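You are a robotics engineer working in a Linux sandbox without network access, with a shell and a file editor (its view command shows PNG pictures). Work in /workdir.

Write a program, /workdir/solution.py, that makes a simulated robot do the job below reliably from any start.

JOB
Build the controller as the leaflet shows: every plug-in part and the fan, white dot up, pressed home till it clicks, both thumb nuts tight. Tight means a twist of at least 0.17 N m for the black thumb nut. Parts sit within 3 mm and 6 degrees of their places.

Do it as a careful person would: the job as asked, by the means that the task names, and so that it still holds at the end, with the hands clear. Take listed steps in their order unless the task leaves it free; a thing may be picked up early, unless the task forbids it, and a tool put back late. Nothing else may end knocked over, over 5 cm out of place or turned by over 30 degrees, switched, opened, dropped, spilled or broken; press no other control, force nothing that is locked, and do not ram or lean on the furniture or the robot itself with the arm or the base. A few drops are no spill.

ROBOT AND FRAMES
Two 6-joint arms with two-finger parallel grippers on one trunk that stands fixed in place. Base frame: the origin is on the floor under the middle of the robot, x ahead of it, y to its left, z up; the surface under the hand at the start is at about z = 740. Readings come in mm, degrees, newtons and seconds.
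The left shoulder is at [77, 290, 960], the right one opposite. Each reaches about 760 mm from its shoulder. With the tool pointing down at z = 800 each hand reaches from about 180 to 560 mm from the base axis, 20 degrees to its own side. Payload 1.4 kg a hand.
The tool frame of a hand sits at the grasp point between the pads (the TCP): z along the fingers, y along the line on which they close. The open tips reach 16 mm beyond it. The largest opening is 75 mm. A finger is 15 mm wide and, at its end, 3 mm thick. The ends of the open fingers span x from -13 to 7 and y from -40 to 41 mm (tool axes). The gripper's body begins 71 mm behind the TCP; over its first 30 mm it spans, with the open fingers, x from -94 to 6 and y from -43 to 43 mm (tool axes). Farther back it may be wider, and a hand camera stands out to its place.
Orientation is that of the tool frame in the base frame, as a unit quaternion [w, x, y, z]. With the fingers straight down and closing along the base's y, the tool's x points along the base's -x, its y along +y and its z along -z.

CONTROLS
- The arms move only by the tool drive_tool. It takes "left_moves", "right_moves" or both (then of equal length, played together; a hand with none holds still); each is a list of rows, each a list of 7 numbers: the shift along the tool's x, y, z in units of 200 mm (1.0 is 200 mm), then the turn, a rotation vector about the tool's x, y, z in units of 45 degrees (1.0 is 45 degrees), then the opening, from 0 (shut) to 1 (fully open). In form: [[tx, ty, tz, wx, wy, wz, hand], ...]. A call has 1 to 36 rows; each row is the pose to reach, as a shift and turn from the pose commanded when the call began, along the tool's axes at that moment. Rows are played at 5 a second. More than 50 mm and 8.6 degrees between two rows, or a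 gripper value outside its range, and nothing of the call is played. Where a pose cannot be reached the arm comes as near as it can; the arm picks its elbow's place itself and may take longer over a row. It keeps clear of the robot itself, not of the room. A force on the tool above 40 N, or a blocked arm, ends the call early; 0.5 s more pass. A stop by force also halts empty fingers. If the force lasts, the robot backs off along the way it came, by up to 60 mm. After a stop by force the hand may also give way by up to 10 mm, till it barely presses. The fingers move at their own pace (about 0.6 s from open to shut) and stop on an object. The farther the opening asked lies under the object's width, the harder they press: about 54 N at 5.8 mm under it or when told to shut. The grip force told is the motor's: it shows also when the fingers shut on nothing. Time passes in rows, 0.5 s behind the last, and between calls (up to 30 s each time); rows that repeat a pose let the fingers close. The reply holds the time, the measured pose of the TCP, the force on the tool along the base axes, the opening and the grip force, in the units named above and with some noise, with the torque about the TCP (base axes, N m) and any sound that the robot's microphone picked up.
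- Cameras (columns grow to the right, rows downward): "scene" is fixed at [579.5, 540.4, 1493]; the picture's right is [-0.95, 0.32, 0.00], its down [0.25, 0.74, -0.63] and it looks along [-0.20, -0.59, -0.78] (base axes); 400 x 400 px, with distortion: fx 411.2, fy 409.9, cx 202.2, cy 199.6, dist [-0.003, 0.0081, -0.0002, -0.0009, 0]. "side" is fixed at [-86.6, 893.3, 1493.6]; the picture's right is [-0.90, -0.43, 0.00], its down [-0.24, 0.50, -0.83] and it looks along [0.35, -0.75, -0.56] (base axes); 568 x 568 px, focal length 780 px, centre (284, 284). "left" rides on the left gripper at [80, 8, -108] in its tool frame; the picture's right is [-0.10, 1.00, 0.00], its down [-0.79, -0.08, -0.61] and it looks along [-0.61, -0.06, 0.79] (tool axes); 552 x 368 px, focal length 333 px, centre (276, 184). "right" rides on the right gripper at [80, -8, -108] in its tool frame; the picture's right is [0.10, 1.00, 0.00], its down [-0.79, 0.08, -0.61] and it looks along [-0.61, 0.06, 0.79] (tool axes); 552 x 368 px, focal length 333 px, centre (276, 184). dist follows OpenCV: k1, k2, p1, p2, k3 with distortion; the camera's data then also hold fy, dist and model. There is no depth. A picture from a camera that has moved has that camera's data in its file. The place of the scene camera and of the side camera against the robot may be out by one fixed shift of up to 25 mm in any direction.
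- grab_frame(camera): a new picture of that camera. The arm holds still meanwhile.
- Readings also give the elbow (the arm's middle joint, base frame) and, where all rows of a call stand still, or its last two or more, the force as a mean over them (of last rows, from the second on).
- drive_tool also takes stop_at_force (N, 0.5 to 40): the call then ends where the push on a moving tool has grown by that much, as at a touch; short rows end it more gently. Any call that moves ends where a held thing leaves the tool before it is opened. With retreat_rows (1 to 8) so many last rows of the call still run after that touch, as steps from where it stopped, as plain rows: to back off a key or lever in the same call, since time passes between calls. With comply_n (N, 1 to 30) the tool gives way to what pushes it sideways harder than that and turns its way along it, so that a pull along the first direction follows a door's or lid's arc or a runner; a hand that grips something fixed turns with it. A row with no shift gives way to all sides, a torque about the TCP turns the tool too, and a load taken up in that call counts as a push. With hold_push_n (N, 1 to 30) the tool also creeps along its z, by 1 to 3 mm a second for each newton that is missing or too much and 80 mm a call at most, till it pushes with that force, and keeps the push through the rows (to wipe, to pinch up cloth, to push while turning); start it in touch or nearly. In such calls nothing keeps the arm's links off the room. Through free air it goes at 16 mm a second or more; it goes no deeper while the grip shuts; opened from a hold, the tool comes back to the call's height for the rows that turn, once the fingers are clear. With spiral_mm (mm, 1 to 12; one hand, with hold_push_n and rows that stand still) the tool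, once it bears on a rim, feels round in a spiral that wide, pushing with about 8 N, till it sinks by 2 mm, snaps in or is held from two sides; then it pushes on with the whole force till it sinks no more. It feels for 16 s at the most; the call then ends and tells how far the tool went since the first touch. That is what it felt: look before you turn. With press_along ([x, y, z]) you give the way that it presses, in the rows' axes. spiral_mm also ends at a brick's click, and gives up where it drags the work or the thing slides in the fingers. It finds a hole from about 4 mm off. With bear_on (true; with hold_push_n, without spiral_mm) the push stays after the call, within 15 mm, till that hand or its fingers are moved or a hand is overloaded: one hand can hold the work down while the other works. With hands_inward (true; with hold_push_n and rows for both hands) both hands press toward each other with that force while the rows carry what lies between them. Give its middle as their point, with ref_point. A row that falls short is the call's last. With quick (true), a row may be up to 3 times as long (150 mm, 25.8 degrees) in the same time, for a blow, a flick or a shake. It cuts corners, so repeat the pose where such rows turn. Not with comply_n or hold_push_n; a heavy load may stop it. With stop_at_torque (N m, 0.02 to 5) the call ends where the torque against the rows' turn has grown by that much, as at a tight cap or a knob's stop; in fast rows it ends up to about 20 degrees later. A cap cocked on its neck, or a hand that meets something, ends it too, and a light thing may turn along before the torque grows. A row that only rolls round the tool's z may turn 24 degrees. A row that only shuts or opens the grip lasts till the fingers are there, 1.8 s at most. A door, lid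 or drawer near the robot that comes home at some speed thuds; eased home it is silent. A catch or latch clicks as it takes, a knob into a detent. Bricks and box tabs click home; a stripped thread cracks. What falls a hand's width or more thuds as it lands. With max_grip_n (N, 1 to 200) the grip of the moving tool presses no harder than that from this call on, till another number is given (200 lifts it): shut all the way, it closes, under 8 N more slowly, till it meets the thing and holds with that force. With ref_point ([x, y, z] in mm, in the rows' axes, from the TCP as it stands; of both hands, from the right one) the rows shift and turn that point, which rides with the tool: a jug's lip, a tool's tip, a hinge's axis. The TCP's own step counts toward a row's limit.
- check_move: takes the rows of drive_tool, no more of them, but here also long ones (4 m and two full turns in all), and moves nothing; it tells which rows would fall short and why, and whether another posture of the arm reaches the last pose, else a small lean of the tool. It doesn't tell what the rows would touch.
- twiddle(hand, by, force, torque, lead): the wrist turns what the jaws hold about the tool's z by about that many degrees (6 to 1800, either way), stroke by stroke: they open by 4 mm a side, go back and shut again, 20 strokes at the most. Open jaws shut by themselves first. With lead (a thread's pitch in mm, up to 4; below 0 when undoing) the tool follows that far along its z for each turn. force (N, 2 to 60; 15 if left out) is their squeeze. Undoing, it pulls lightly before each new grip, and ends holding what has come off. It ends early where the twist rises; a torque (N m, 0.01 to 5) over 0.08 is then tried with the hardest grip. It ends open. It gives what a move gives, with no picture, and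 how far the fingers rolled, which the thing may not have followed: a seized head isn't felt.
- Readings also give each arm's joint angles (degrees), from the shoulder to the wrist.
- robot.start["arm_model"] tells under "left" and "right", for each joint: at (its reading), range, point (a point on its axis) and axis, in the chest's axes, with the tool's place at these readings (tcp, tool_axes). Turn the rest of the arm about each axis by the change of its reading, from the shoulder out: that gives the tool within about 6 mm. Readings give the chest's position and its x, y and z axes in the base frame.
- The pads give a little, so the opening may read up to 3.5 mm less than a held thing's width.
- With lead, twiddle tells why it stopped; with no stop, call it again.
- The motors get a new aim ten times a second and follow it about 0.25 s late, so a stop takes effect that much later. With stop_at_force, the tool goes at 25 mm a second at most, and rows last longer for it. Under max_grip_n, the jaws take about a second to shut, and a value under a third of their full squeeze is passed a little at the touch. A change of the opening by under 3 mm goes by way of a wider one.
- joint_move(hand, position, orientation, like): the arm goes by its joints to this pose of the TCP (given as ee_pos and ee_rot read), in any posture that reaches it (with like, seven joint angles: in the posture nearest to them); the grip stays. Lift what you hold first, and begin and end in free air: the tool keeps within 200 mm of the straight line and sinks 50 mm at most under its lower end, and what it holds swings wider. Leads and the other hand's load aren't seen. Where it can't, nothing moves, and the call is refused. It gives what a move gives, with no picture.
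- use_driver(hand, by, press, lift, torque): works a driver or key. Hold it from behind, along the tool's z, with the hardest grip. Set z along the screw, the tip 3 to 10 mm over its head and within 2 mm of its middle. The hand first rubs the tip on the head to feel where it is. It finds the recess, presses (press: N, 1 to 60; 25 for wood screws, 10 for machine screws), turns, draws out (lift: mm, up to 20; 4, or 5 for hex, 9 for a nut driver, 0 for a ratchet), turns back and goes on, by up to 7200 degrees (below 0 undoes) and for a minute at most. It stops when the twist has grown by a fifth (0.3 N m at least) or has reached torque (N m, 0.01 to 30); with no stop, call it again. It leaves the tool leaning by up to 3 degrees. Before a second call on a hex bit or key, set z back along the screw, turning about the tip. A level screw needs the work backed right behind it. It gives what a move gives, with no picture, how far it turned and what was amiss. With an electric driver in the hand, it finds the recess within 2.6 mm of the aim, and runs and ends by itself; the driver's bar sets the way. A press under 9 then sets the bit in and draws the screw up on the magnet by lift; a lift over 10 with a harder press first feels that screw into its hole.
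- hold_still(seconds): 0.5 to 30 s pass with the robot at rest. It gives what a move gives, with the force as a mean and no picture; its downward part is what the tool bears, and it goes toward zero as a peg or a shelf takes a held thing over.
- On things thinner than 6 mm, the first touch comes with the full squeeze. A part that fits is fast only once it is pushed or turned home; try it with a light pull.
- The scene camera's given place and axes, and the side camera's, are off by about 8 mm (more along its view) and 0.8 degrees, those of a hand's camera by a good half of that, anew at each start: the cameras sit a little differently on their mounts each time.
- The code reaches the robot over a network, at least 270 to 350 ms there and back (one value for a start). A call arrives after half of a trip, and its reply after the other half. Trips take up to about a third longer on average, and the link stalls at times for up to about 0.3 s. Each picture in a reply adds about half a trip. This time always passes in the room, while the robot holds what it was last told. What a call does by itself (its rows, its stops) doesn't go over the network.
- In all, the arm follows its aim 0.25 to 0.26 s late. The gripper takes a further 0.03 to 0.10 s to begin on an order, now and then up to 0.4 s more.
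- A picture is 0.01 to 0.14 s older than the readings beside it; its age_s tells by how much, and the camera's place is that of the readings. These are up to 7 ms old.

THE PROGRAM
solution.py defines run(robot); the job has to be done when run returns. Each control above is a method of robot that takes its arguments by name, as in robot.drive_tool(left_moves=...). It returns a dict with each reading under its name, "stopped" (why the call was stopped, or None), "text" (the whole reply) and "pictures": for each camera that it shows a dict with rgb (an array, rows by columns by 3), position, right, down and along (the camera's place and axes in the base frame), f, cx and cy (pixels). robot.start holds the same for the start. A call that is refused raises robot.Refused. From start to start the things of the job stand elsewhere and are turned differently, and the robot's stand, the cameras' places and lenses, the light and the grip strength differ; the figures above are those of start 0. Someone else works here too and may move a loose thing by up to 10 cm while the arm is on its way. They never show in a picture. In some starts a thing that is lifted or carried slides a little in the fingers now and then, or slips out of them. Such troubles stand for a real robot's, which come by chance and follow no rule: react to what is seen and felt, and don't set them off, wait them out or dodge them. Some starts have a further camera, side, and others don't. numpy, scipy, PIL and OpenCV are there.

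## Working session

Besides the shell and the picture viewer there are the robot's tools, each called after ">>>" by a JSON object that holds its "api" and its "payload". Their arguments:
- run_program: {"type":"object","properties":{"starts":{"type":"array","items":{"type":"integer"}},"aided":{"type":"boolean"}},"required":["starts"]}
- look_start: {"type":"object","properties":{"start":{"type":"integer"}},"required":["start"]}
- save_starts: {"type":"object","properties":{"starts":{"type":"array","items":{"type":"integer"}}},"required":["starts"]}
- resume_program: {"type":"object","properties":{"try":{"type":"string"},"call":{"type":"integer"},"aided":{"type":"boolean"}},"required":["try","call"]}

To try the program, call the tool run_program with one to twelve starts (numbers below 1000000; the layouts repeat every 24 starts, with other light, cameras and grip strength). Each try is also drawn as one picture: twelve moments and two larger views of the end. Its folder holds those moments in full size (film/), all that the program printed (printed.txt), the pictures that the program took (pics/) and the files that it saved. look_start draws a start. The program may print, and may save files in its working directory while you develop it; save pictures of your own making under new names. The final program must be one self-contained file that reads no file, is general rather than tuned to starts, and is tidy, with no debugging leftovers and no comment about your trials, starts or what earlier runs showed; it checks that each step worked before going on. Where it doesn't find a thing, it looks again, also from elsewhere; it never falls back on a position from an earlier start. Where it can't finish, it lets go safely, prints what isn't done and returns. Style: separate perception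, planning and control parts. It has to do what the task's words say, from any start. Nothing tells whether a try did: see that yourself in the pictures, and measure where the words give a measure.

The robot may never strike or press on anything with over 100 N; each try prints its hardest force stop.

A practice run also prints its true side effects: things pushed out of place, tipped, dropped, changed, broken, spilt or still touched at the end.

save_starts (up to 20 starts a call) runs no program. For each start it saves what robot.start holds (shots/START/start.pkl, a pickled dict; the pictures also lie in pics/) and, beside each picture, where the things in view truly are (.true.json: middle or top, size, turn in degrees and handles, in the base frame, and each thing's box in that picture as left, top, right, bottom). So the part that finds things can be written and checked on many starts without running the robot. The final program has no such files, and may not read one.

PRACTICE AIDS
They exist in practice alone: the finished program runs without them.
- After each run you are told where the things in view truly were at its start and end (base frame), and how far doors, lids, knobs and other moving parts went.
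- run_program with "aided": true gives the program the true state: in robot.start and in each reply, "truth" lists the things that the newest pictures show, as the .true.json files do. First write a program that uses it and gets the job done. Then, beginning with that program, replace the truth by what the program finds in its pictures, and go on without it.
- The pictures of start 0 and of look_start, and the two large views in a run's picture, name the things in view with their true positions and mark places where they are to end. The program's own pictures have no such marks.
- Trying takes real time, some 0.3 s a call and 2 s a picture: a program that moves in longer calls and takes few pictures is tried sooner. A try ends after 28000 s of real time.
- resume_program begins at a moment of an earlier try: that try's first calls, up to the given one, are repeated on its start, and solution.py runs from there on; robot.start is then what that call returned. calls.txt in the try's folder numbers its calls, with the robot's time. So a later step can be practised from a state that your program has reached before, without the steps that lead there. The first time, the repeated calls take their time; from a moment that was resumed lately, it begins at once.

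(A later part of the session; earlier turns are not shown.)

>>> {"api": "run_program", "payload": {"starts": [96,97,98,99,100,101,102,103,104,105,106,107], "aided": true}}

```text
start 96: the program ran to its end; ended at 1418 s after 741 calls; force stops 0; side effects: none; picture: runs/030_start96/film.png
truly, at the start (base frame, mm): grey controller base middle [411.0, -73.0, 788.0], turned -90.0 degrees; green main board middle [551.0, -105.0, 768.0], turned -90.0 degrees; white spacer middle [350.0, 204.0, 771.0], turned 10.0 degrees; white spacer middle [318.0, -196.0, 762.0], turned 159.0 degrees; grey fan bridge middle [377.0, -309.0, 761.0], turned -90.0 degrees; processor module middle [325.0, 287.0, 749.0], turned -14.0 degrees; purple driver module middle [522.0, 210.0, 759.0], turned 82.0 degrees; purple driver module middle [607.0, 195.0, 759.0], turned 104.0 degrees; purple driver module middle [473.0, 159.0, 759.0], turned 160.0 degrees; yellow relay middle [358.0, 67.0, 760.0], turned -130.0 degrees; red fuse middle [375.0, 136.0, 759.0], turned -20.0 degrees; orange terminal middle [304.0, -67.0, 751.0], turned -30.0 degrees; orange terminal middle [439.0, 202.0, 760.0], turned 117.0 degrees; black thumb nut middle [573.0, -259.0, 756.0], turned -153.0 degrees; black thumb nut middle [583.0, -364.0, 756.0], turned 148.0 degrees; black fan middle [448.0, -271.0, 759.0], turned 37.0 degrees
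truly, at the end (base frame, mm): grey controller base middle [411.0, -73.0, 788.0], turned -90.0 degrees; green main board middle [411.0, -74.0, 776.0], turned -90.0 degrees; white spacer middle [417.0, -165.0, 789.0], turned 37.0 degrees; white spacer middle [418.0, 19.0, 789.0], turned 97.0 degrees; grey fan bridge middle [418.0, -73.0, 816.0], turned 90.0 degrees; processor module middle [445.0, -30.0, 777.0], turned -90.0 degrees; purple driver module middle [380.0, -8.0, 778.0], turned 90.0 degrees; purple driver module middle [380.0, -44.0, 778.0], turned 90.0 degrees; purple driver module middle [380.0, -80.0, 778.0], turned 90.0 degrees; yellow relay middle [447.0, -126.0, 779.0], turned 90.0 degrees; red fuse middle [413.0, -128.0, 778.0], turned -90.0 degrees; orange terminal middle [375.0, -154.0, 779.0], turned 90.0 degrees; orange terminal middle [375.0, -118.0, 779.0], turned 90.0 degrees; black thumb nut middle [417.0, -165.0, 822.0], turned -172.0 degrees; black thumb nut middle [418.0, 19.0, 822.0], turned 4.0 degrees; black fan middle [418.0, -73.0, 825.0], turned 90.0 degrees
The controller is built.

start 97: the program ran to its end; ended at 1634 s after 726 calls; force stops 0; side effects: none; picture: runs/030_start97/film.png
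truly, at the start (base frame, mm): grey controller base middle [361.0, -123.0, 788.0], turned -90.0 degrees; green main board middle [501.0, -155.0, 768.0], turned -90.0 degrees; white spacer middle [371.0, 105.0, 771.0], turned 59.0 degrees; white spacer middle [335.0, 184.0, 762.0], turned -73.0 degrees; grey fan bridge middle [327.0, -359.0, 761.0], turned -90.0 degrees; processor module middle [438.0, 152.0, 758.0], turned 179.0 degrees; purple driver module middle [338.0, 21.0, 759.0], turned -137.0 degrees; purple driver module middle [438.0, 91.0, 759.0], turned 80.0 degrees; purple driver module middle [267.0, -84.0, 750.0], turned -93.0 degrees; yellow relay middle [578.0, 124.0, 751.0], turned 130.0 degrees; red fuse middle [240.0, 71.0, 750.0], turned -60.0 degrees; orange terminal middle [381.0, 18.0, 760.0], turned 42.0 degrees; orange terminal middle [227.0, 140.0, 751.0], turned 85.0 degrees; black thumb nut middle [224.0, -349.0, 747.0], turned -167.0 degrees; black thumb nut middle [409.0, -416.0, 756.0], turned -139.0 degrees; black fan middle [410.0, -324.0, 759.0], turned -46.0 degrees
truly, at the end (base frame, mm): grey controller base middle [361.0, -123.0, 788.0], turned -90.0 degrees; green main board middle [361.0, -124.0, 776.0], turned -90.0 degrees; white spacer middle [366.0, -216.0, 789.0], turned 105.0 degrees; white spacer middle [367.0, -31.0, 789.0], turned -56.0 degrees; grey fan bridge middle [368.0, -123.0, 816.0], turned 90.0 degrees; processor module middle [395.0, -80.0, 777.0], turned -90.0 degrees; purple driver module middle [329.0, -130.0, 778.0], turned 90.0 degrees; purple driver module middle [329.0, -94.0, 778.0], turned 90.0 degrees; purple driver module middle [329.0, -58.0, 778.0], turned -90.0 degrees; yellow relay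 middle [397.0, -176.0, 779.0], turned 90.0 degrees; red fuse middle [363.0, -178.0, 778.0], turned -90.0 degrees; orange terminal middle [325.0, -168.0, 779.0], turned -90.0 degrees; orange terminal middle [325.0, -204.0, 779.0], turned 89.0 degrees; black thumb nut middle [367.0, -32.0, 822.0], turned 151.0 degrees; black thumb nut middle [367.0, -216.0, 822.0], turned -103.0 degrees; black fan middle [368.0, -123.0, 825.0], turned 90.0 degrees
Trying again: the terminal is no longer there.
Trying again: a thing has slipped out of the fingers.
Trying again: a thing has slipped out of the fingers.
The controller is built.

start 98: the program ran to its end; ended at 1443 s after 672 calls; force stops 0; side effects: none; picture: runs/030_start98/film.png
truly, at the start (base frame, mm): grey controller base middle [411.0, -123.0, 788.0], turned -90.0 degrees; green main board middle [551.0, -155.0, 768.0], turned -90.0 degrees; white spacer middle [309.0, 50.0, 762.0], turned 95.0 degrees; white spacer middle [318.0, 99.0, 762.0], turned -49.0 degrees; grey fan bridge middle [377.0, -359.0, 761.0], turned -90.0 degrees; processor module middle [624.0, 110.0, 755.0], turned -149.0 degrees; purple driver module middle [355.0, 119.0, 759.0], turned -102.0 degrees; purple driver module middle [432.0, 61.0, 759.0], turned 136.0 degrees; purple driver module middle [610.0, 2.0, 759.0], turned -149.0 degrees; yellow relay middle [458.0, 7.0, 760.0], turned -14.0 degrees; red fuse middle [362.0, 21.0, 759.0], turned -121.0 degrees; orange terminal middle [260.0, -144.0, 751.0], turned -21.0 degrees; orange terminal middle [453.0, -264.0, 760.0], turned -47.0 degrees; black thumb nut middle [451.0, -404.0, 756.0], turned -93.0 degrees; black thumb nut middle [271.0,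 -404.0, 747.0], turned -28.0 degrees; black fan middle [471.0, -321.0, 759.0], turned -54.0 degrees
truly, at the end (base frame, mm): grey controller base middle [411.0, -123.0, 788.0], turned -90.0 degrees; green main board middle [411.0, -124.0, 776.0], turned -89.0 degrees; white spacer middle [417.0, -31.0, 789.0], turned 81.0 degrees; white spacer middle [418.0, -215.0, 789.0], turned -172.0 degrees; grey fan bridge middle [418.0, -123.0, 816.0], turned 90.0 degrees; processor module middle [445.0, -80.0, 777.0], turned -89.0 degrees; purple driver module middle [379.0, -94.0, 778.0], turned -89.0 degrees; purple driver module middle [379.0, -58.0, 778.0], turned 91.0 degrees; purple driver module middle [380.0, -130.0, 778.0], turned -89.0 degrees; yellow relay middle [448.0, -175.0, 779.0], turned -89.0 degrees; red fuse middle [414.0, -178.0, 778.0], turned -89.0 degrees; orange terminal middle [376.0, -204.0, 779.0], turned 91.0 degrees; orange terminal middle [376.0, -168.0, 779.0], turned 91.0 degrees; black thumb nut middle [417.0, -31.0, 822.0], turned -58.0 degrees; black thumb nut middle [418.0, -215.0, 822.0], turned 104.0 degrees; black fan middle [418.0, -123.0, 825.0], turned 1.0 degrees
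Trying again: the processor is no longer there.
The controller is built.

start 99: the program ran to its end; ended at 1280 s after 590 calls; force stops 0; side effects: none; picture: runs/030_start99/film.png
truly, at the start (base frame, mm): grey controller base middle [361.0, -23.0, 788.0], turned -90.0 degrees; green main board middle [501.0, -55.0, 768.0], turned -90.0 degrees; white spacer middle [265.0, 291.0, 762.0], turned 37.0 degrees; white spacer middle [429.0, 250.0, 771.0], turned -31.0 degrees; grey fan bridge middle [327.0, -259.0, 761.0], turned -90.0 degrees; processor module middle [263.0, 202.0, 750.0], turned 148.0 degrees; purple driver module middle [369.0, 144.0, 759.0], turned 156.0 degrees; purple driver module middle [471.0, 254.0, 759.0], turned -124.0 degrees; purple driver module middle [224.0, 146.0, 750.0], turned -116.0 degrees; yellow relay middle [265.0, 77.0, 751.0], turned -149.0 degrees; red fuse middle [559.0, 248.0, 759.0], turned 7.0 degrees; orange terminal middle [203.0, 287.0, 751.0], turned 169.0 degrees; orange terminal middle [302.0, 298.0, 751.0], turned -23.0 degrees; black thumb nut middle [411.0, -193.0, 756.0], turned -18.0 degrees; black thumb nut middle [402.0, -344.0, 756.0], turned -161.0 degrees; black fan middle [244.0, -126.0, 750.0], turned 107.0 degrees
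truly, at the end (base frame, mm): grey controller base middle [361.0, -23.0, 788.0], turned -90.0 degrees; green main board middle [361.0, -23.0, 776.0], turned -90.0 degrees; white spacer middle [367.0, 69.0, 789.0], turned -99.0 degrees; white spacer middle [367.0, -115.0, 789.0], turned -166.0 degrees; grey fan bridge middle [367.0, -23.0, 816.0], turned -90.0 degrees; processor module middle [395.0, 21.0, 777.0], turned -90.0 degrees; purple driver module middle [328.0, 43.0, 778.0], turned 90.0 degrees; purple driver module middle [328.0, 7.0, 778.0], turned 91.0 degrees; purple driver module middle [328.0, -29.0, 778.0], turned -90.0 degrees; yellow relay middle [397.0, -75.0, 779.0], turned 90.0 degrees; red fuse middle [363.0, -77.0, 778.0], turned -90.0 degrees; orange terminal middle [325.0, -103.0, 779.0], turned 90.0 degrees; orange terminal middle [325.0, -67.0, 779.0], turned -90.0 degrees; black thumb nut middle [366.0, -115.0, 822.0], turned 65.0 degrees; black thumb nut middle [367.0, 69.0, 822.0], turned -48.0 degrees; black fan middle [367.0, -23.0, 825.0], turned -180.0 degrees
Trying again: a thing has slipped out of the fingers.
The controller is built.

start 100: the program ran to its end; ended at 1310 s after 616 calls; force stops 0; side effects: none; picture: runs/030_start100/film.png
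truly, at the start (base frame, mm): grey controller base middle [411.0, -73.0, 788.0], turned -90.0 degrees; green main board middle [551.0, -105.0, 768.0], turned -90.0 degrees; white spacer middle [608.0, 61.0, 771.0], turned 151.0 degrees; white spacer middle [605.0, 197.0, 771.0], turned -84.0 degrees; grey fan bridge middle [377.0, -309.0, 761.0], turned -90.0 degrees; processor module middle [570.0, 150.0, 758.0], turned -90.0 degrees; purple driver module middle [379.0, 202.0, 759.0], turned 92.0 degrees; purple driver module middle [410.0, 153.0, 759.0], turned 11.0 degrees; purple driver module middle [425.0, 106.0, 759.0], turned 175.0 degrees; yellow relay middle [569.0, 200.0, 760.0], turned 110.0 degrees; red fuse middle [401.0, 66.0, 759.0], turned -100.0 degrees; orange terminal middle [268.0, 113.0, 751.0], turned -126.0 degrees; orange terminal middle [336.0, 76.0, 760.0], turned 54.0 degrees; black thumb nut middle [486.0, -423.0, 756.0], turned 26.0 degrees; black thumb nut middle [469.0, -241.0, 756.0], turned -170.0 degrees; black fan middle [286.0, -220.0, 750.0], turned 28.0 degrees
truly, at the end (base frame, mm): grey controller base middle [411.0, -73.0, 788.0], turned -90.0 degrees; green main board middle [412.0, -72.0, 776.0], turned -90.0 degrees; white spacer middle [418.0, 20.0, 789.0], turned 90.0 degrees; white spacer middle [418.0, -165.0, 789.0], turned -130.0 degrees; grey fan bridge middle [418.0, -73.0, 816.0], turned 90.0 degrees; processor module middle [446.0, -29.0, 777.0], turned -90.0 degrees; purple driver module middle [380.0, -6.0, 778.0], turned 90.0 degrees; purple driver module middle [380.0, -78.0, 778.0], turned -90.0 degrees; purple driver module middle [380.0, -42.0, 778.0], turned 90.0 degrees; yellow relay middle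 [448.0, -124.0, 779.0], turned 90.0 degrees; red fuse middle [414.0, -126.0, 778.0], turned -90.0 degrees; orange terminal middle [376.0, -152.0, 779.0], turned -90.0 degrees; orange terminal middle [376.0, -116.0, 779.0], turned -90.0 degrees; black thumb nut middle [418.0, 19.0, 822.0], turned 79.0 degrees; black thumb nut middle [417.0, -165.0, 822.0], turned -167.0 degrees; black fan middle [418.0, -73.0, 825.0], turned 90.0 degrees
The controller is built.

start 101: the program ran to its end; ended at 1276 s after 593 calls; force stops 0; side effects: none; picture: runs/030_start101/film.png
truly, at the start (base frame, mm): grey controller base middle [411.0, -73.0, 788.0], turned -90.0 degrees; green main board middle [551.0, -105.0, 768.0], turned -90.0 degrees; white spacer middle [298.0, 132.0, 762.0], turned 165.0 degrees; white spacer middle [350.0, 111.0, 771.0], turned 149.0 degrees; grey fan bridge middle [377.0, -309.0, 761.0], turned -90.0 degrees; processor module middle [386.0, 209.0, 758.0], turned -23.0 degrees; purple driver module middle [404.0, 105.0, 759.0], turned 15.0 degrees; purple driver module middle [315.0, -12.0, 750.0], turned -45.0 degrees; purple driver module middle [320.0, 283.0, 750.0], turned 72.0 degrees; yellow relay middle [268.0, 84.0, 751.0], turned 94.0 degrees; red fuse middle [421.0, 166.0, 759.0], turned -135.0 degrees; orange terminal middle [365.0, 79.0, 760.0], turned 165.0 degrees; orange terminal middle [307.0, -74.0, 751.0], turned 80.0 degrees; black thumb nut middle [433.0, -378.0, 756.0], turned -29.0 degrees; black thumb nut middle [446.0, -283.0, 756.0], turned -23.0 degrees; black fan middle [445.0, -224.0, 759.0], turned -118.0 degrees
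truly, at the end (base frame, mm): grey controller base middle [411.0, -73.0, 788.0], turned -90.0 degrees; green main board middle [411.0, -73.0, 776.0], turned -90.0 degrees; white spacer middle [417.0, 19.0, 789.0], turned 148.0 degrees; white spacer middle [417.0, -165.0, 789.0], turned 177.0 degrees; grey fan bridge middle [417.0, -73.0, 816.0], turned -90.0 degrees; processor module middle [445.0, -29.0, 777.0], turned -90.0 degrees; purple driver module middle [380.0, -7.0, 778.0], turned -90.0 degrees; purple driver module middle [380.0, -43.0, 778.0], turned -90.0 degrees; purple driver module middle [380.0, -79.0, 778.0], turned -89.0 degrees; yellow relay middle [447.0, -125.0, 779.0], turned 90.0 degrees; red fuse middle [413.0, -128.0, 778.0], turned 90.0 degrees; orange terminal middle [375.0, -153.0, 779.0], turned -90.0 degrees; orange terminal middle [375.0, -117.0, 779.0], turned 90.0 degrees; black thumb nut middle [417.0, -165.0, 822.0], turned 119.0 degrees; black thumb nut middle [417.0, 19.0, 822.0], turned 74.0 degrees; black fan middle [417.0, -73.0, 825.0], turned -91.0 degrees
The controller is built.

start 102: the program ran to its end; ended at 1461 s after 693 calls; force stops 0; side effects: none; picture: runs/030_start102/film.png
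truly, at the start (base frame, mm): grey controller base middle [461.0, -23.0, 788.0], turned -90.0 degrees; green main board middle [601.0, -55.0, 768.0], turned -90.0 degrees; white spacer middle [390.0, 321.0, 762.0], turned -89.0 degrees; white spacer middle [322.0, 136.0, 762.0], turned -114.0 degrees; grey fan bridge middle [427.0, -259.0, 761.0], turned -90.0 degrees; processor module middle [328.0, 238.0, 749.0], turned 118.0 degrees; purple driver module middle [460.0, 313.0, 750.0], turned -100.0 degrees; purple driver module middle [710.0, 239.0, 750.0], turned 77.0 degrees; purple driver module middle [366.0, 25.0, 750.0], turned 42.0 degrees; yellow relay middle [584.0, 100.0, 760.0], turned -64.0 degrees; red fuse middle [525.0, 131.0, 759.0], turned 10.0 degrees; orange terminal middle [351.0, 242.0, 746.0], turned 119.0 degrees; orange terminal middle [581.0, -207.0, 760.0], turned 2.0 degrees; black thumb nut middle [312.0, -274.0, 747.0], turned -87.0 degrees; black thumb nut middle [533.0, -343.0, 756.0], turned -121.0 degrees; black fan middle [346.0, -100.0, 750.0], turned 26.0 degrees
truly, at the end (base frame, mm): grey controller base middle [462.0, -23.0, 788.0], turned -90.0 degrees; green main board middle [462.0, -22.0, 776.0], turned -90.0 degrees; white spacer middle [468.0, 70.0, 789.0], turned -102.0 degrees; white spacer middle [468.0, -115.0, 789.0], turned -170.0 degrees; grey fan bridge middle [468.0, -23.0, 816.0], turned -90.0 degrees; processor module middle [496.0, 22.0, 777.0], turned -90.0 degrees; purple driver module middle [430.0, 44.0, 778.0], turned 90.0 degrees; purple driver module middle [430.0, -28.0, 778.0], turned 90.0 degrees; purple driver module middle [430.0, 8.0, 778.0], turned 90.0 degrees; yellow relay middle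 [498.0, -74.0, 779.0], turned -91.0 degrees; red fuse middle [464.0, -76.0, 778.0], turned -90.0 degrees; orange terminal middle [425.0, -102.0, 779.0], turned -90.0 degrees; orange terminal middle [426.0, -66.0, 779.0], turned 90.0 degrees; black thumb nut middle [468.0, 69.0, 822.0], turned -174.0 degrees; black thumb nut middle [468.0, -115.0, 822.0], turned 65.0 degrees; black fan middle [468.0, -23.0, 825.0], turned 0.0 degrees
Trying again: the hand did not get round the driver.
Trying again: the hand did not get round the driver.
The controller is built.

start 103: the program ran to its end; ended at 5348 s after 3183 calls; force stops 3, the hardest at 42 N; side effects: none; picture: runs/030_start103/film.png
truly, at the start (base frame, mm): grey controller base middle [461.0, -23.0, 788.0], turned -90.0 degrees; green main board middle [601.0, -55.0, 768.0], turned -90.0 degrees; white spacer middle [454.0, 172.0, 771.0], turned -126.0 degrees; white spacer middle [319.0, -56.0, 762.0], turned 38.0 degrees; grey fan bridge middle [427.0, -259.0, 761.0], turned -90.0 degrees; processor module middle [349.0, 107.0, 749.0], turned 49.0 degrees; purple driver module middle [477.0, 240.0, 759.0], turned -2.0 degrees; purple driver module middle [472.0, 132.0, 759.0], turned 84.0 degrees; purple driver module middle [367.0, 202.0, 750.0], turned -29.0 degrees; yellow relay middle [653.0, 110.0, 760.0], turned 28.0 degrees; red fuse middle [650.0, 209.0, 759.0], turned 69.0 degrees; orange terminal middle [390.0, 275.0, 751.0], turned -88.0 degrees; orange terminal middle [370.0, -115.0, 751.0], turned -89.0 degrees; black thumb nut middle [509.0, -241.0, 756.0], turned -91.0 degrees; black thumb nut middle [346.0, -233.0, 747.0], turned -33.0 degrees; black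 fan middle [341.0, -169.0, 750.0], turned 49.0 degrees
truly, at the end (base frame, mm): grey controller base middle [455.0, -47.0, 788.0], turned -59.0 degrees; green main board middle [454.0, -47.0, 776.0], turned -59.0 degrees; white spacer middle [507.0, -122.0, 789.0], turned 178.0 degrees; white spacer middle [412.0, 35.0, 789.0], turned 158.0 degrees; grey fan bridge middle [459.0, -44.0, 816.0], turned -59.0 degrees; processor module middle [461.0, 8.0, 777.0], turned -59.0 degrees; purple driver module middle [411.0, -38.0, 778.0], turned -59.0 degrees; purple driver module middle [393.0, -7.0, 778.0], turned 121.0 degrees; purple driver module middle [430.0, -69.0, 778.0], turned -59.0 degrees; yellow relay middle [512.0, -73.0, 779.0], turned 121.0 degrees; red fuse middle [484.0, -92.0, 778.0], turned 121.0 degrees; orange terminal middle [465.0, -134.0, 779.0], turned -59.0 degrees; orange terminal middle [446.0, -103.0, 779.0], turned -59.0 degrees; black thumb nut middle [507.0, -122.0, 825.0], turned 123.0 degrees; black thumb nut middle [366.0, -238.0, 747.0], turned -46.0 degrees; black fan middle [341.0, -169.0, 750.0], turned 49.0 degrees
Trying again: a thing has slipped out of the fingers.
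Trying again: the nut sits badly in the fingers.
Trying again: the nut did not go onto the posts.
Trying again: the controller is no longer there.
Trying again: the hand did not get to the place of the nut.
Trying again: the nut did not go onto the posts.
Trying again: the nut did not go onto the posts.
Trying again: the nut did not go onto the posts.
Trying again: the nut did not go onto the posts.
Trying again: the nut did not go onto the posts.
Trying again: the nut did not go onto the posts.
Trying again: the nut did not go onto the posts.
Trying again: the nut did not go onto the posts.
Trying again: the hand did not get to the place of the nut.
Stopped, because the hand did not get to the place of the nut.
Not done: nut, nut, fan

start 104: the program ran to its end; ended at 1683 s after 791 calls; force stops 0; side effects: none; picture: runs/030_start104/film.png
truly, at the start (base frame, mm): grey controller base middle [461.0, -73.0, 788.0], turned -90.0 degrees; green main board middle [601.0, -105.0, 768.0], turned -90.0 degrees; white spacer middle [368.0, -103.0, 762.0], turned 6.0 degrees; white spacer middle [336.0, -219.0, 762.0], turned 22.0 degrees; grey fan bridge middle [427.0, -309.0, 761.0], turned -90.0 degrees; processor module middle [620.0, 150.0, 758.0], turned -90.0 degrees; purple driver module middle [708.0, 47.0, 750.0], turned -9.0 degrees; purple driver module middle [326.0, -84.0, 750.0], turned 175.0 degrees; purple driver module middle [390.0, 131.0, 759.0], turned 151.0 degrees; yellow relay middle [404.0, 85.0, 760.0], turned -36.0 degrees; red fuse middle [411.0, 235.0, 743.0], turned 178.0 degrees; orange terminal middle [338.0, -158.0, 751.0], turned 35.0 degrees; orange terminal middle [310.0, 95.0, 751.0], turned 29.0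 degrees; black thumb nut middle [716.0, -354.0, 747.0], turned -96.0 degrees; black thumb nut middle [532.0, -369.0, 756.0], turned 130.0 degrees; black fan middle [530.0, -310.0, 759.0], turned -90.0 degrees
truly, at the end (base frame, mm): grey controller base middle [456.0, -72.0, 788.0], turned -90.0 degrees; green main board middle [456.0, -72.0, 776.0], turned -89.0 degrees; white spacer middle [463.0, -164.0, 789.0], turned -68.0 degrees; white spacer middle [462.0, 19.0, 789.0], turned 111.0 degrees; grey fan bridge middle [462.0, -72.0, 816.0], turned 91.0 degrees; processor module middle [489.0, -28.0, 777.0], turned -90.0 degrees; purple driver module middle [424.0, -79.0, 778.0], turned 91.0 degrees; purple driver module middle [423.0, -7.0, 778.0], turned -89.0 degrees; purple driver module middle [423.0, -43.0, 778.0], turned 92.0 degrees; yellow relay middle [492.0, -124.0, 779.0], turned -90.0 degrees; red fuse middle [458.0, -127.0, 778.0], turned 91.0 degrees; orange terminal middle [421.0, -153.0, 779.0], turned 91.0 degrees; orange terminal middle [420.0, -117.0, 779.0], turned 91.0 degrees; black thumb nut middle [461.0, 20.0, 822.0], turned 87.0 degrees; black thumb nut middle [463.0, -164.0, 822.0], turned 109.0 degrees; black fan middle [463.0, -72.0, 827.0], turned -90.0 degrees
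The controller is built.

start 105: the program ran to its end; ended at 1502 s after 725 calls; force stops 0; side effects: none; picture: runs/030_start105/film.png
truly, at the start (base frame, mm): grey controller base middle [362.0, -20.0, 788.0], turned 101.0 degrees; green main board middle [551.0, -55.0, 768.0], turned -90.0 degrees; white spacer middle [272.0, 125.0, 762.0], turned 51.0 degrees; white spacer middle [427.0, 148.0, 771.0], turned -66.0 degrees; grey fan bridge middle [377.0, -259.0, 761.0], turned -90.0 degrees; processor module middle [567.0, 241.0, 758.0], turned -13.0 degrees; purple driver module middle [470.0, 4.0, 759.0], turned -87.0 degrees; purple driver module middle [471.0, 249.0, 759.0], turned -127.0 degrees; purple driver module middle [483.0, 81.0, 759.0], turned -142.0 degrees; yellow relay middle [698.0, 231.0, 751.0], turned 93.0 degrees; red fuse middle [354.0, 323.0, 750.0], turned 20.0 degrees; orange terminal middle [316.0, 184.0, 751.0], turned -167.0 degrees; orange terminal middle [344.0, 142.0, 760.0], turned 52.0 degrees; black thumb nut middle [479.0, -346.0, 756.0], turned -15.0 degrees; black thumb nut middle [565.0, -295.0, 756.0], turned -90.0 degrees; black fan middle [455.0, -202.0, 759.0], turned 48.0 degrees
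truly, at the end (base frame, mm): grey controller base middle [362.0, -20.0, 788.0], turned 101.0 degrees; green main board middle [361.0, -19.0, 776.0], turned 101.0 degrees; white spacer middle [374.0, -111.0, 789.0], turned 99.0 degrees; white spacer middle [338.0, 70.0, 789.0], turned -121.0 degrees; grey fan bridge middle [356.0, -20.0, 816.0], turned -79.0 degrees; processor module middle [336.0, -69.0, 777.0], turned 101.0 degrees; purple driver module middle [399.0, -43.0, 778.0], turned -79.0 degrees; purple driver module middle [405.0, -78.0, 778.0], turned 101.0 degrees; purple driver module middle [392.0, -7.0, 778.0], turned 101.0 degrees; yellow relay middle [316.0, 25.0, 779.0], turned 101.0 degrees; red fuse middle [349.0, 34.0, 778.0], turned -79.0 degrees; orange terminal middle [382.0, 66.0, 779.0], turned 100.0 degrees; orange terminal middle [389.0, 30.0, 779.0], turned 100.0 degrees; black thumb nut middle [374.0, -111.0, 822.0], turned -119.0 degrees; black thumb nut middle [339.0, 69.0, 822.0], turned -79.0 degrees; black fan middle [356.0, -20.0, 827.0], turned -168.0 degrees
Trying again: the nut is no longer there.
The controller is built.

start 106: the program ran to its end; ended at 1499 s after 738 calls; force stops 0; side effects: none; picture: runs/030_start106/film.png
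truly, at the start (base frame, mm): grey controller base middle [411.0, -123.0, 788.0], turned -90.0 degrees; green main board middle [551.0, -155.0, 768.0], turned -90.0 degrees; white spacer middle [476.0, 19.0, 771.0], turned 162.0 degrees; white spacer middle [367.0, 263.0, 762.0], turned -39.0 degrees; grey fan bridge middle [377.0, -359.0, 761.0], turned -90.0 degrees; processor module middle [297.0, 127.0, 749.0], turned -119.0 degrees; purple driver module middle [307.0, 11.0, 750.0], turned 76.0 degrees; purple driver module middle [362.0, 108.0, 759.0], turned 169.0 degrees; purple driver module middle [349.0, 22.0, 759.0], turned 36.0 degrees; yellow relay middle [276.0, -83.0, 751.0], turned 106.0 degrees; red fuse middle [347.0, 203.0, 750.0], turned -79.0 degrees; orange terminal middle [657.0, 145.0, 746.0], turned -85.0 degrees; orange terminal middle [418.0, 39.0, 760.0], turned -11.0 degrees; black thumb nut middle [494.0, -408.0, 756.0], turned 176.0 degrees; black thumb nut middle [309.0, -350.0, 747.0], turned -58.0 degrees; black fan middle [470.0, -322.0, 759.0], turned -173.0 degrees
truly, at the end (base frame, mm): grey controller base middle [411.0, -123.0, 788.0], turned -90.0 degrees; green main board middle [410.0, -123.0, 776.0], turned -90.0 degrees; white spacer middle [417.0, -214.0, 789.0], turned 53.0 degrees; white spacer middle [417.0, -31.0, 789.0], turned -177.0 degrees; grey fan bridge middle [417.0, -122.0, 816.0], turned 90.0 degrees; processor module middle [444.0, -79.0, 777.0], turned -91.0 degrees; purple driver module middle [378.0, -57.0, 778.0], turned 90.0 degrees; purple driver module middle [379.0, -93.0, 778.0], turned 90.0 degrees; purple driver module middle [378.0, -129.0, 778.0], turned -90.0 degrees; yellow relay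 middle [446.0, -175.0, 779.0], turned -90.0 degrees; red fuse middle [412.0, -177.0, 778.0], turned -90.0 degrees; orange terminal middle [374.0, -203.0, 779.0], turned -90.0 degrees; orange terminal middle [374.0, -167.0, 779.0], turned -90.0 degrees; black thumb nut middle [416.0, -215.0, 822.0], turned -179.0 degrees; black thumb nut middle [417.0, -31.0, 822.0], turned 61.0 degrees; black fan middle [417.0, -122.0, 825.0], turned 0.0 degrees
Trying again: a thing has slipped out of the fingers.
The controller is built.

start 107: the program ran to its end; ended at 5255 s after 3278 calls; force stops 1, the hardest at 45 N; side effects: none; picture: runs/030_start107/film.png
truly, at the start (base frame, mm): grey controller base middle [361.0, 77.0, 788.0], turned -90.0 degrees; green main board middle [501.0, 45.0, 768.0], turned -90.0 degrees; white spacer middle [425.0, 226.0, 771.0], turned -37.0 degrees; white spacer middle [333.0, 433.0, 762.0], turned -141.0 degrees; grey fan bridge middle [327.0, -159.0, 761.0], turned -90.0 degrees; processor module middle [631.0, 337.0, 749.0], turned 157.0 degrees; purple driver module middle [369.0, 208.0, 759.0], turned -86.0 degrees; purple driver module middle [249.0, 405.0, 750.0], turned 27.0 degrees; purple driver module middle [266.0, 259.0, 750.0], turned -65.0 degrees; yellow relay middle [389.0, 384.0, 751.0], turned -171.0 degrees; red fuse middle [318.0, 270.0, 759.0], turned 33.0 degrees; orange terminal middle [519.0, 360.0, 760.0], turned 80.0 degrees; orange terminal middle [217.0, 244.0, 751.0], turned 129.0 degrees; black thumb nut middle [270.0, -190.0, 747.0], turned -82.0 degrees; black thumb nut middle [400.0, -86.0, 756.0], turned -39.0 degrees; black fan middle [418.0, -217.0, 759.0], turned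 -19.0 degrees
truly, at the end (base frame, mm): grey controller base middle [381.0, 59.0, 788.0], turned -80.0 degrees; green main board middle [381.0, 59.0, 776.0], turned -80.0 degrees; white spacer middle [403.0, -31.0, 789.0], turned -43.0 degrees; white spacer middle [370.0, 150.0, 789.0], turned 137.0 degrees; grey fan bridge middle [387.0, 60.0, 816.0], turned -79.0 degrees; processor module middle [406.0, 109.0, 777.0], turned -80.0 degrees; purple driver module middle [337.0, 119.0, 778.0], turned 100.0 degrees; purple driver module middle [350.0, 48.0, 778.0], turned -80.0 degrees; purple driver module middle [343.0, 83.0, 778.0], turned -80.0 degrees; yellow relay middle [426.0, 15.0, 779.0], turned 100.0 degrees; red fuse middle [392.0, 6.0, 778.0], turned -80.0 degrees; orange terminal middle [353.0, 10.0, 779.0], turned -80.0 degrees; orange terminal middle [360.0, -26.0, 779.0], turned -79.0 degrees; black thumb nut middle [265.0, -167.0, 747.0], turned -112.0 degrees; black thumb nut middle [403.0, -31.0, 822.0], turned 116.0 degrees; black fan middle [423.0, -217.0, 759.0], turned -19.0 degrees
Trying again: the terminal is no longer there.
Trying again: a thing has slipped out of the fingers.
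Trying again: the hand did not get to the place of the nut.
Trying again: the hand did not get round the nut.
Trying again: the hand did not get to the place of the nut.
Trying again: the nut did not go onto the posts.
Trying again: the nut sits badly in the fingers.
Trying again: the hand did not get round the nut.
Trying again: the nut did not go onto the posts.
Trying again: the hand did not get to the place of the nut.
Trying again: the nut did not go onto the posts.
Trying again: the nut did not go onto the posts.
Trying again: the nut did not go onto the posts.
Trying again: the nut did not go onto the posts.
Trying again: the nut did not go onto the posts.
Stopped, because the nut did not go onto the posts.
Not done: nut, nut, fan
```

```bash
cd /workdir/runs/030_start103; grep -n "== nut" log.txt | head -20; awk '/== nut/{c++} c>=1 && c<=4' log.txt | cut -c1-220 | head -190
```

```text
228:== nut c408 t776 cpu63
306:== nut c556 t1107 cpu87
356:== nut c731 t1367 cpu108
440:== nut c1000 t1790 cpu165
493:== nut c1163 t2078 cpu220
526:== nut c1263 t2250 cpu265
591:== nut c1470 t2604 cpu309
657:== nut c1698 t2969 cpu340
722:== nut c1907 t3306 cpu363
787:== nut c2113 t3640 cpu386
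854:== nut c2319 t3970 cpu408
920:== nut c2528 t4304 cpu429
990:== nut c2759 t4669 cpu459
1057:== nut c2982 t5027 cpu489
== nut c408 t776 cpu63
   look#85 c410 r bas79 
   look#86 c412 r  
   identify nut [ 523. -232.  755.] -> [ 524. -232.  757.] merit 1.82 tilt 0
  enter nut [ 524. -232.  756.] m1.82  [err [14.   8.8  0.2] y0 t0/0]
  pick c412 right final=True w23.7 at[ 524. -233.  769.] lean5 q[ 11.  58.  68.  57.  86. -77.] grasp[-1.   0.  19.9] open8 risk1.4
   look#87 c414 r nut88 fan95 
   close w23.8
   shut w23.8 off [-0.5 -0.1 -0.8]  [err [14.   8.9  0.2] y0 t0/0]
   look#88 c422 r *nut62 bas96 boa53 bri59 hol90 fan96 nut95  [err [10.7  9.1 -1.1] y0 t0/0]
    push4 c425 [-0.2 -1.5  6.4]  F[-1  0  4] Tz-0.04 w23.8  
    turn28 [ 0.8 -0.7  5.7] F[4 0 7] Tz0.02 w23.8  
    turn28 [ 1.5 -1.   4. ] F[-1 -1  4] Tz-0.01 w23.0  
    turn28 [ 1.5 -1.1  3.3] F[-2 -3  0] Tz-0.03 w22.3  
    turn28 [ 1.5 -1.1  2.9] F[ 2 -1  3] Tz0.03 w22.3  
    turn28 [ 0.  -0.8  3.2] F[2 0 5] Tz0.03 w22.3  
    turn28 [ 0.9 -1.   1.4] F[0 0 4] Tz0.01 w22.7  
PRINT Trying again: a thing has slipped out of the fingers.
  SEARCH nut
   look#89 c459 r bas91 boa69 bri73 
   look#90 c461 r bri66 boa91 bas81 fan96/12 nut96 
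   look#91 c463 r bri77 boa88 bas59 hol95 fan91/13 nut92 
   look#92 c466 l  
   look#93 c468 l  
   identify nut [690. 392. 751.] -> [690. 392. 747.] merit 0.00 tilt 0
   look#94 c470 l  
   identify nut [761. 178. 761.] -> [772. 171. 761.] merit 0.47 tilt 90
   look#95 c472 l hol94 
   look#96 c474 l hol91 
   identify nut [535. 314. 747.] -> [535. 314. 747.] merit 0.00 tilt 0
   look#97 c476 l  
   identify nut [628. 341. 752.] -> [628. 341. 747.] merit 0.00 tilt 0
   look#98 c478 l bas84 boa70 bri81 
   look#99 c480 l hol96 bas95 boa76 
   look#100 c482 l hol98 
   look#101 c484 l hol98 
   look#102 c486 l hol98 bri83 bas88 boa95 
   look#103 c488 l bas83 boa79 bri60 fan94 
   look#104 c491 r bas80 boa71 bri79 fan98 hol98 
   look#105 c493 r bas90 boa76 bri53 fan98 nut89 
   look#106 c495 r  
   look#107 c497 r  
   look#108 c499 r bri89 boa93 bas0 
   look#109 c501 r bas93 boa79 bri65 hol98 fan97 nut96 
   look#110 c504 l  
   look#111 c506 l  
   identify nut [247. 427. 753.] -> [247. 427. 747.] merit 0.00 tilt 0
   look#112 c508 l  
   look#113 c510 l  
   identify nut [265. 289. 752.] -> [265. 289. 747.] merit 0.00 tilt 0
   look#114 c512 l  
   look#115 c514 l  
   look#116 c516 l hol98 
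   look#117 c518 l bri70 boa90 bas65 hol97 
   look#118 c520 l hol97 bas88 boa80 fan86 nut82 
   look#119 c522 l bas95 boa76 bri78 hol97 fan92 nut91 
   look#120 c524 l  
   look#121 c527 r nut97 
   look#122 c529 r  
   look#123 c531 r  
   look#124 c533 r bri86 boa79 hol96 bas85 
   look#125 c535 r bas94 boa78 fan91 nut98 
   look#126 c537 r bas94 boa77 bri76 
   look#127 c539 r fan99 nut97 
   look#128 c541 r  
   look#129 c543 r  
   identify nut [ 252. -551.  752.] -> [ 252. -551.  747.] merit 0.00 tilt 0
   look#130 c545 r  
   look#131 c547 r  
   identify nut [ 240. -510.  752.] -> [ 251. -520.  752.] merit 0.44 tilt 90
   look#132 c549 r  
   identify nut [ 251. -520.  752.] -> [ 252. -525.  752.] merit 0.32 tilt 90
   look#133 c552 l  
   look#134 c554 l  
   identify nut [248. 458. 761.] -> [248. 458. 747.] merit 0.00 tilt 0
   look#135 c556 l hol97 
   identify nut [238. 520. 761.] -> [238. 520. 747.] merit 0.00 tilt 0
  search -> False
== nut c556 t1107 cpu87
   look#136 c558 l fan90 
   look#137 c561 r  
   identify nut [ 360. -228.  747.] -> [ 360. -228.  747.] merit 1.93 tilt 0
  enter nut [ 360. -228.  747.] m1.93  [err [13.9  5.  -0.1] y0 t0/0]
  pick c561 right final=True w23.7 at[ 359. -228.  763.] lean5 q[ 13.  32. 118.  29.  91.  -0.] grasp[-1.1  0.  22.9] open8 risk1.4
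   look#138 c563 r fan94 boa86 nut96 
   close w23.8
   shut w23.8 off [ 0.4 -0.7 -0.1]  [err [13.8  5.3 -0.1] y0 t0/0]
   look#139 c574 r *nut41 bas94 boa54 bri56 hol89 fan95/10  [err [11.6  9.1 -0.7] y0 t0/1]
    push4 c577 [ 0.4  0.8 17.7]  F[-1 -2  0] Tz0.01 w23.8  
   look#140 c580 r *nut40 bas91 boa57 bri56 hol89 fan95  [err [11.5  9.  -0.6] y0 t0/1]
    push4 c583 [ 0.7  0.5 17.1]  F[1 2 7] Tz0.03 w23.8  
   look#141 c586 r *nut40 bas90 boa54 bri58 hol89 fan95  [err [11.2  8.9 -0.8] y0 t0/1]
    push4 c588 [-0.5 -0.4 17.6]  F[-2 -1  1] Tz0.0 w23.8  
   look#142 c591 r *nut37 bas88 boa64 bri58 hol87 fan95  [err [11.3  8.3 -0.8] y0 t0/1]
    push4 c594 [-0.3 -1.5 16.8]  F[2 0 7] Tz0.01 w23.8  
   look#143 c600 r *nut32 bas80 boa50/11 bri57 hol88 fan94/13  [err [11.8  8.8 -0.8] y0 t1/1]
   look#144 c605 r *nut31 bas84 boa53/12 bri61 hol86 fan95  [err [11.9  8.7 -0.6] y0 t1/1]
   look#145 c610 r *nut31 bas91 boa54 bri58 hol88 fan96  [err [11.9  8.4 -0.7] y0 t1/1]
    push4 c613 [ 3.4  8.6 17.8]  F[0 1 7] Tz-0.02 w23.8  
   look#146 c618 r *nut40 bas87 boa92 bri57 hol51/11 fan93  [err [ 8.  10.9 -1.3] y0 t1/1]
   look#147 c621 r *nut38 bas95 boa88 bri57 hol55 fan93  [err [ 6.9 11.3 -1.4] y0 t0/1]
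    push4 c624 [-3.  -3.4 16.8]  F[ 1 -1  2] Tz-0.05 w23.8  
   look#148 c630 r *nut42 bas61 boa68 bri56 fan96 hol88  [err [11.1  8.7 -0.6] y0 t1/1]
   look#149 c632 r *nut49 bas98 boa86 bri59 hol90 fan97  [err [11.1  8.6 -0.7] y0 t0/0]
   look#150 c634 r *nut47 bas95 boa86 bri59 hol91 fan96  [err [11.6  9.1 -0.7] y0 t0/0]
    push4 c637 [ 2.4 -0.7 16.8]  F[0 0 8] Tz0.0 w23.8  
   look#151 c642 r *nut41 bas91 boa86 bri58 hol89 fan96  [err [11.6  8.7 -1.1] y0 t0/0]
    push4 c645 [-0.2  3.5 17. ]  F[-2 -1  5] Tz-0.01 w23.8  
   look#152 c649 r *nut40 bas81 boa86 bri59 hol59 fan93/36  [err [10.1  9.9 -1.5] y0 t1/1]
   look#153 c654 r *nut39 bas88 boa60/19 bri54 hol78 fan96  [err [10.6  9.  -1.1] y0 t0/1]
   look#154 c656 r *nut37 bas87 boa80 bri57 hol84 fan96  [err [11.   9.4 -0.6] y0 t0/1]
    push4 c659 [-1.7 -1.3 15.9]  F[-2  0  4] Tz-0.02 w23.8  
   look#155 c662 r *nut41 bas96 boa75 bri58 hol89 fan97  [err [11.4  8.7 -0.8] y0 t0/0]
    push4 c665 [ 2.9  1.9 16.8]  F[1 2 6] Tz-0.01 w23.8  
   look#156 c669 r *nut57 bas81/16 boa64/16 bri52 hol67 fan95/9  [err [11.7  7.9  0.5] y0 t1/0]
   look#157 c674 r *nut38 bas80 boa78 bri60 hol76 fan96  [err [11.9  7.1  0.4] y0 t1/1]
   look#158 c679 r *nut39 bas81 boa77 bri56 hol70 fan96  [err [11.9  7.6  0.2] y0 t0/1]
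    push4 c682 [-9.2  0.6 18.9]  F[-1 -2  2] Tz0.0 w23.8  
   look#159 c688 r *nut42 bas74 boa62 bri60 hol88 fan94  [err [13.3  2.4  1.7] y0 t1/2]
   look#160 c693 r *nut38 bas94 boa82 bri60 hol89 fan95  [err [13.6  2.9  1.7] y0 t0/1]
   look#161 c698 r *nut39 bas66 boa78/25 bri58 fan96 hol88  [err [13.2  2.2  1.4] y0 t0/1]
    push4 c701 [ 10.4 -12.2  22.6]  F[2 2 8] Tz0.01 w23.8  
   look#162 c710 r *nut51 boa54 bas85 bri50 fan96 hol72/10  [err [ 1.7 -5.  12. ] y0 t4/0]
   look#163 c715 r *nut55 boa72 bas84 bri46 fan94  [err [ 2.8 -0.  12.2] y0 t4/0]
   look#164 c720 r *nut56 bas24 boa51/21 hol90/24 bri9  [err [12.   9.1  0.9] y0 t14/14]
PRINT Trying again: the nut sits badly in the fingers.
   look#165 c725 r *nut93 fan76/14  [err [16.8  8.   1.4] y0 t1/1]
    push4 c728 [ 107.5 -171.6  -73.2]  F[1 0 7] Tz0.04 w23.8  
== nut c731 t1367 cpu108
   look#166 c733 r fan87 bas12 
   look#167 c735 r  
   identify nut [ 359. -228.  748.] -> [ 358. -229.  749.] merit 1.83 tilt 0
  enter nut [ 358. -231.  747.] m1.83  [err [15.1  5.3  0. ] y0 t0/0]
  pick c735 right final=True w23.7 at[ 357. -228.  763.] lean15 q[ 13.  27. 126.  29. 105.  75.] grasp[-3.3  0.  22.7] open8 risk1.5
   look#168 c737 r nut95 
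   close w23.0
   shut w23.0 off [ 0.4 -1.1 -0.2]  [err [15.   5.7 -0.1] y0 t0/0]
   look#169 c749 r *nut63 bas19 boa72 hol95 bri19 fan91/15  [err [12.7 10.5 -0.5] y0 t0/1]
   look#170 c751 r *nut63 boa73 bas54/10 hol94 bri13  [err [13.1  9.6 -0.1] y0 t0/0]
   look#171 c756 r *nut68 boa71 bas38 hol94 bri20 fan93  [err [12.5  9.9 -0.1] y0 t0/1]
    push4 c759 [-0.  -0.6 16. ]  F[-2  0  2] Tz-0.02 w23.0  
   look#172 c762 r *nut56 boa74 bas57 hol93 bri19  [err [12.7  9.4  0.1] y0 t0/1]
   look#173 c767 r *nut71 boa69 bas51 hol95 bri15 fan95  [err [ 4.1  4.9 14. ] y0 t1/0]
   look#174 c769 r *nut69 boa69 bas52 hol94 bri15 fan96  [err [12.6 10.3 -0.7] y0 t0/0]
    push4 c772 [ 1.1  0.1 16. ]  F[-1 -1  2] Tz0.01 w23.0  
   look#175 c775 r *nut66 boa72 bas52 hol95 bri13  [err [12.7 10.3 -0.3] y0 t0/1]
    push4 c776 [-0.8  0.5 15.8]  F[1 0 8] Tz0.0 w23.0  
   look#176 c780 r *nut68 boa73 bas50 hol95 bri18  [err [12.7 10.  -0. ] y0 t0/1]
    push4 c783 [-0.9 -1.8 16.4]  F[-2 -1  2] Tz0.0 w23.0  
   look#177 c786 r *nut65 boa66/10 bas31 hol94 bri19  [err [12.5  9.6 -0.4] y0 t0/0]
   look#178 c788 r *nut56 boa73 bas59 hol92 bri17  [err [13.3  9.3 -0.8] y0 t0/0]
   look#179 c793 r *nut70 boa72 bas53 hol94 bri19 fan96  [err [12.3  9.5  0.1] y0 t0/1]
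    push4 c796 [ 1.9 -0.  15.9]  F[1 0 6] Tz-0.03 w23.0  
   look#180 c800 r *nut64 boa70 bas54 hol94 bri21  [err [12.6  9.7 -0.1] y0 t0/1]
    push4 c803 [-1.6  0.3 16. ]  F[0 0 4] Tz0.01 w23.0  
   look#181 c808 r *nut68 bas34 boa68/10 hol94 bri32/11 fan96  [err [12.9  9.4 -0. ] y0 t0/1]
   look#182 c811 r *nut60 boa75 bas58 hol94 bri14  [err [13.3 10.  -0.4] y0 t0/1]
   look#183 c814 r *nut69 boa70 bas52 hol94 bri21  [err [12.5  9.3  0.4] y0 t0/1]
    push4 c817 [ 1.8 -3.9 16.6]  F[-2 -1  1] Tz0.0 w23.0  
   look#184 c820 r *nut63 boa73 bas55 hol94 bri19  [err [12.7 10.  -0.8] y0 t0/1]
    push4 c823 [ 0.3  1.7 15.9]  F[2 0 7] Tz0.01 w23.0  
   look#185 c827 r *nut66 boa70 bas53 hol95 bri14  [err [12.7  9.5  0.1] y0 t0/1]
    push4 c830 [-2.  -1.2 16.7]  F[-2 -2  0] Tz0.01 w22.7  
   look#186 c834 r *nut67 boa65/9 bas50 hol93 bri14  [err [13.1  8.9  0.3] y0 t0/1]
   look#187 c836 r *nut70 boa73 bas54 hol94 bri20 fan96  [err [13.3  9.3  0.2] y0 t0/1]
    push4 c839 [ 3.3 -0.2 16.1]  F[0 0 4] Tz-0.03 w22.7  
   look#188 c844 r *nut62 boa64 bas52 hol93 bri18  [err [12.2 10.4 -0. ] y0 t0/0]
   look#189 c847 r *nut63 boa72 bas53 hol95 bri11  [err [12.9  9.5 -0.3] y0 t0/1]
    push4 c850 [-2.5  1.2 16.1]  F[1 1 7] Tz0.02 w22.7  
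   look#190 c856 r *nut67 bas31 boa73 hol94 bri16 fan97  [err [12.6  9.   0.2] y0 t1/1]
   look#191 c858 r *nut53 boa73 bas56 hol94 bri14  [err [12.9  9.1  0.2] y0 t0/0]
   look#192 c863 r *nut70 bas51 boa73 hol94 bri18 fan97  [err [12.4  9.1  0.3] y0 t0/1]
    push4 c866 [ 1.  -2.6 16.2]  F[-2 -1  2] Tz0.03 w22.7  
   look#193 c869 r *nut66 boa72 bas54 hol94 bri16  [err [13.3  8.9  0.4] y0 t0/0]
    push4 c872 [ 1.3  1.9 16.6]  F[2 1 6] Tz-0.02 w22.7  
   look#194 c877 r *nut66 boa64/11 bas52 hol94 bri15  [err [12.   9.8  0.2] y0 t0/0]
   look#195 c880 r *nut63 boa70 bas53 hol94 bri12  [err [12.4  9.6  0.1] y0 t0/0]
    push4 c883 [-4.2 -2.1 16.6]  F[-2 -1  1] Tz0.01 w22.7  
   look#196 c888 r *nut67 boa68/16 bas32 hol94 bri18  [err [12.4  8.9  0.4] y0 t0/1]
   look#197 c890 r *nut62 boa76 bas59 hol91 bri13  [err [13.3  9.9  0.1] y0 t0/1]
   look#198 c893 r *nut70 boa69 bas53 hol93 bri21 fan97  [err [ 5.4  2.8 14.3] y0 t0/0]
    push4 c896 [ 3.7 -4.  16.2]  F[1 0 8] Tz0.03 w22.7  
   look#199 c901 r *nut67 boa73 bas53 hol94 bri19  [err [12.4  9.3  0.1] y0 t0/1]
    push4 c904 [-0.9  3.8 16.2]  F[2 1 9] Tz-0.01 w22.7  
   look#200 c909 r *nut65 boa70 bas50 hol93 bri13  [err [12.2  9.3  0.4] y0 t0/0]
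   look#201 c914 r *nut70 bas26 boa65/20 hol94 bri12  [err [12.2  9.3  0.2] y0 t1/1]
   look#202 c916 r *nut54 boa74 bas57 hol92 bri16  [err [12.6 10.   0.2] y0 t0/0]
    push4 c919 [-2.  -3.9 15.9]  F[-1 -1  0] Tz-0.01 w22.3  
   look#203 c922 r *nut70 boa73 bas54 hol95 bri13  [err [12.8 10.  -0.7] y0 t0/0]
    push4 c925 [ 4.3  1.3 15.9]  F[0 1 8] Tz0.03 w22.3  
```

```bash
cd /workdir/dev/src; cat 80_job.py
```

```text
# ======================================================================================================================
# The job
# ======================================================================================================================

class Job:
    ATTEMPTS = 14
    RISKY = 8.5

    def __init__(self, robot):
        self.arms = Arms(robot)
        self.world, self.scout, self.fitter = self.arms.world, Scout(self.arms), Fitter(self.arms)
        self.open_steps = list(LEAFLET)

    def prepare(self):
        for hand in self.arms.hands.values():
            self.arms.calibrate(hand)
        self.persist(self.scout.survey)

    def build(self):
        while self.open_steps:
            self.persist(functools.partial(self.attempt, self.open_steps[0]))
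            self.open_steps.pop(0)

    def persist(self, action):
        """Repeats an action till it tells that it has worked, and makes good after each mishap."""
        trouble = 'a thing did not come to sit in its place'
        for _ in range(self.ATTEMPTS):
            try:
                if action():
                    return
            except Mishap as mishap:
                trouble = str(mishap)
                print(f'Trying again: {trouble}.')
                self.recover()
        raise Defeat(trouble)

    def attempt(self, step):
        """Carries a thing one stage toward its place; True once it is seen or felt to sit there."""
        world, thing = self.world, self.scout.fetch(step.kind, step.goal(self.world)[:2, 3])
        if step.on_posts and not step.screwed and step.is_met(world, thing):
            world.build_in(thing, world.one(step.parent), step.seat)
            return True
        transfer = self.arms.planner.transfer(thing, step)
        drag = (transfer is None or transfer.risk > self.RISKY) and not thing.kind.large and self.arms.planner.drag(thing)
        if drag:
            self.fitter.drag(thing, *drag)
            return False
        if transfer is None:
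            thing.failures.append((HANDS[0], np.eye(4)))
            raise Mishap(f'there is no way to take the {step.kind.name}')
        self.fitter.pick(transfer)
        if not transfer.final:
            self.fitter.set_down(transfer.target @ transfer.leave, transfer.target @ transfer.leave @ transfer.grasp)
            return False
        self.fitter.mount(step, transfer.leave)
        if step.on_posts and not step.screwed:
            if not thing.confirmed:
                self.scout.confirm(thing, 230)
            if thing.misses > 1 or not step.is_met(world, thing):
                return False
        world.build_in(thing, world.one(step.parent), step.seat)
        return True

    def recover(self):
        """Empties the hands, and finds what has been dropped or shifted."""
        for _ in range(3):
            try:
                lost = self.fitter.recover()
                if lost:
                    self.scout.search(lost)
                if self.world.assembly() and all(thing.misses for thing in self.world.assembly()):
                    self.scout.update(self.world.assembly()[-1])
                return
            except Mishap as mishap:
                print(f'While making good: {mishap}.')
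        raise Defeat('the hands could not be freed')

    def wind_up(self):
        """Leaves both hands empty and clear of the work."""
        for action in (self.fitter.put_down_here, *[functools.partial(self.arms.park, hand) for hand in self.arms.hands.values()]):
            try:
                action()
            except Mishap as mishap:
                print(f'While clearing the hands: {mishap}.')


def run(robot):
    job = Job(robot)
    try:
        job.prepare()
        job.build()
    except (Defeat, Mishap) as reason:
        print(f'Stopped, because {reason}.')
    job.wind_up()
    print('Not done: ' + ', '.join(step.kind.name for step in job.open_steps) if job.open_steps else 'The controller is built.')
```

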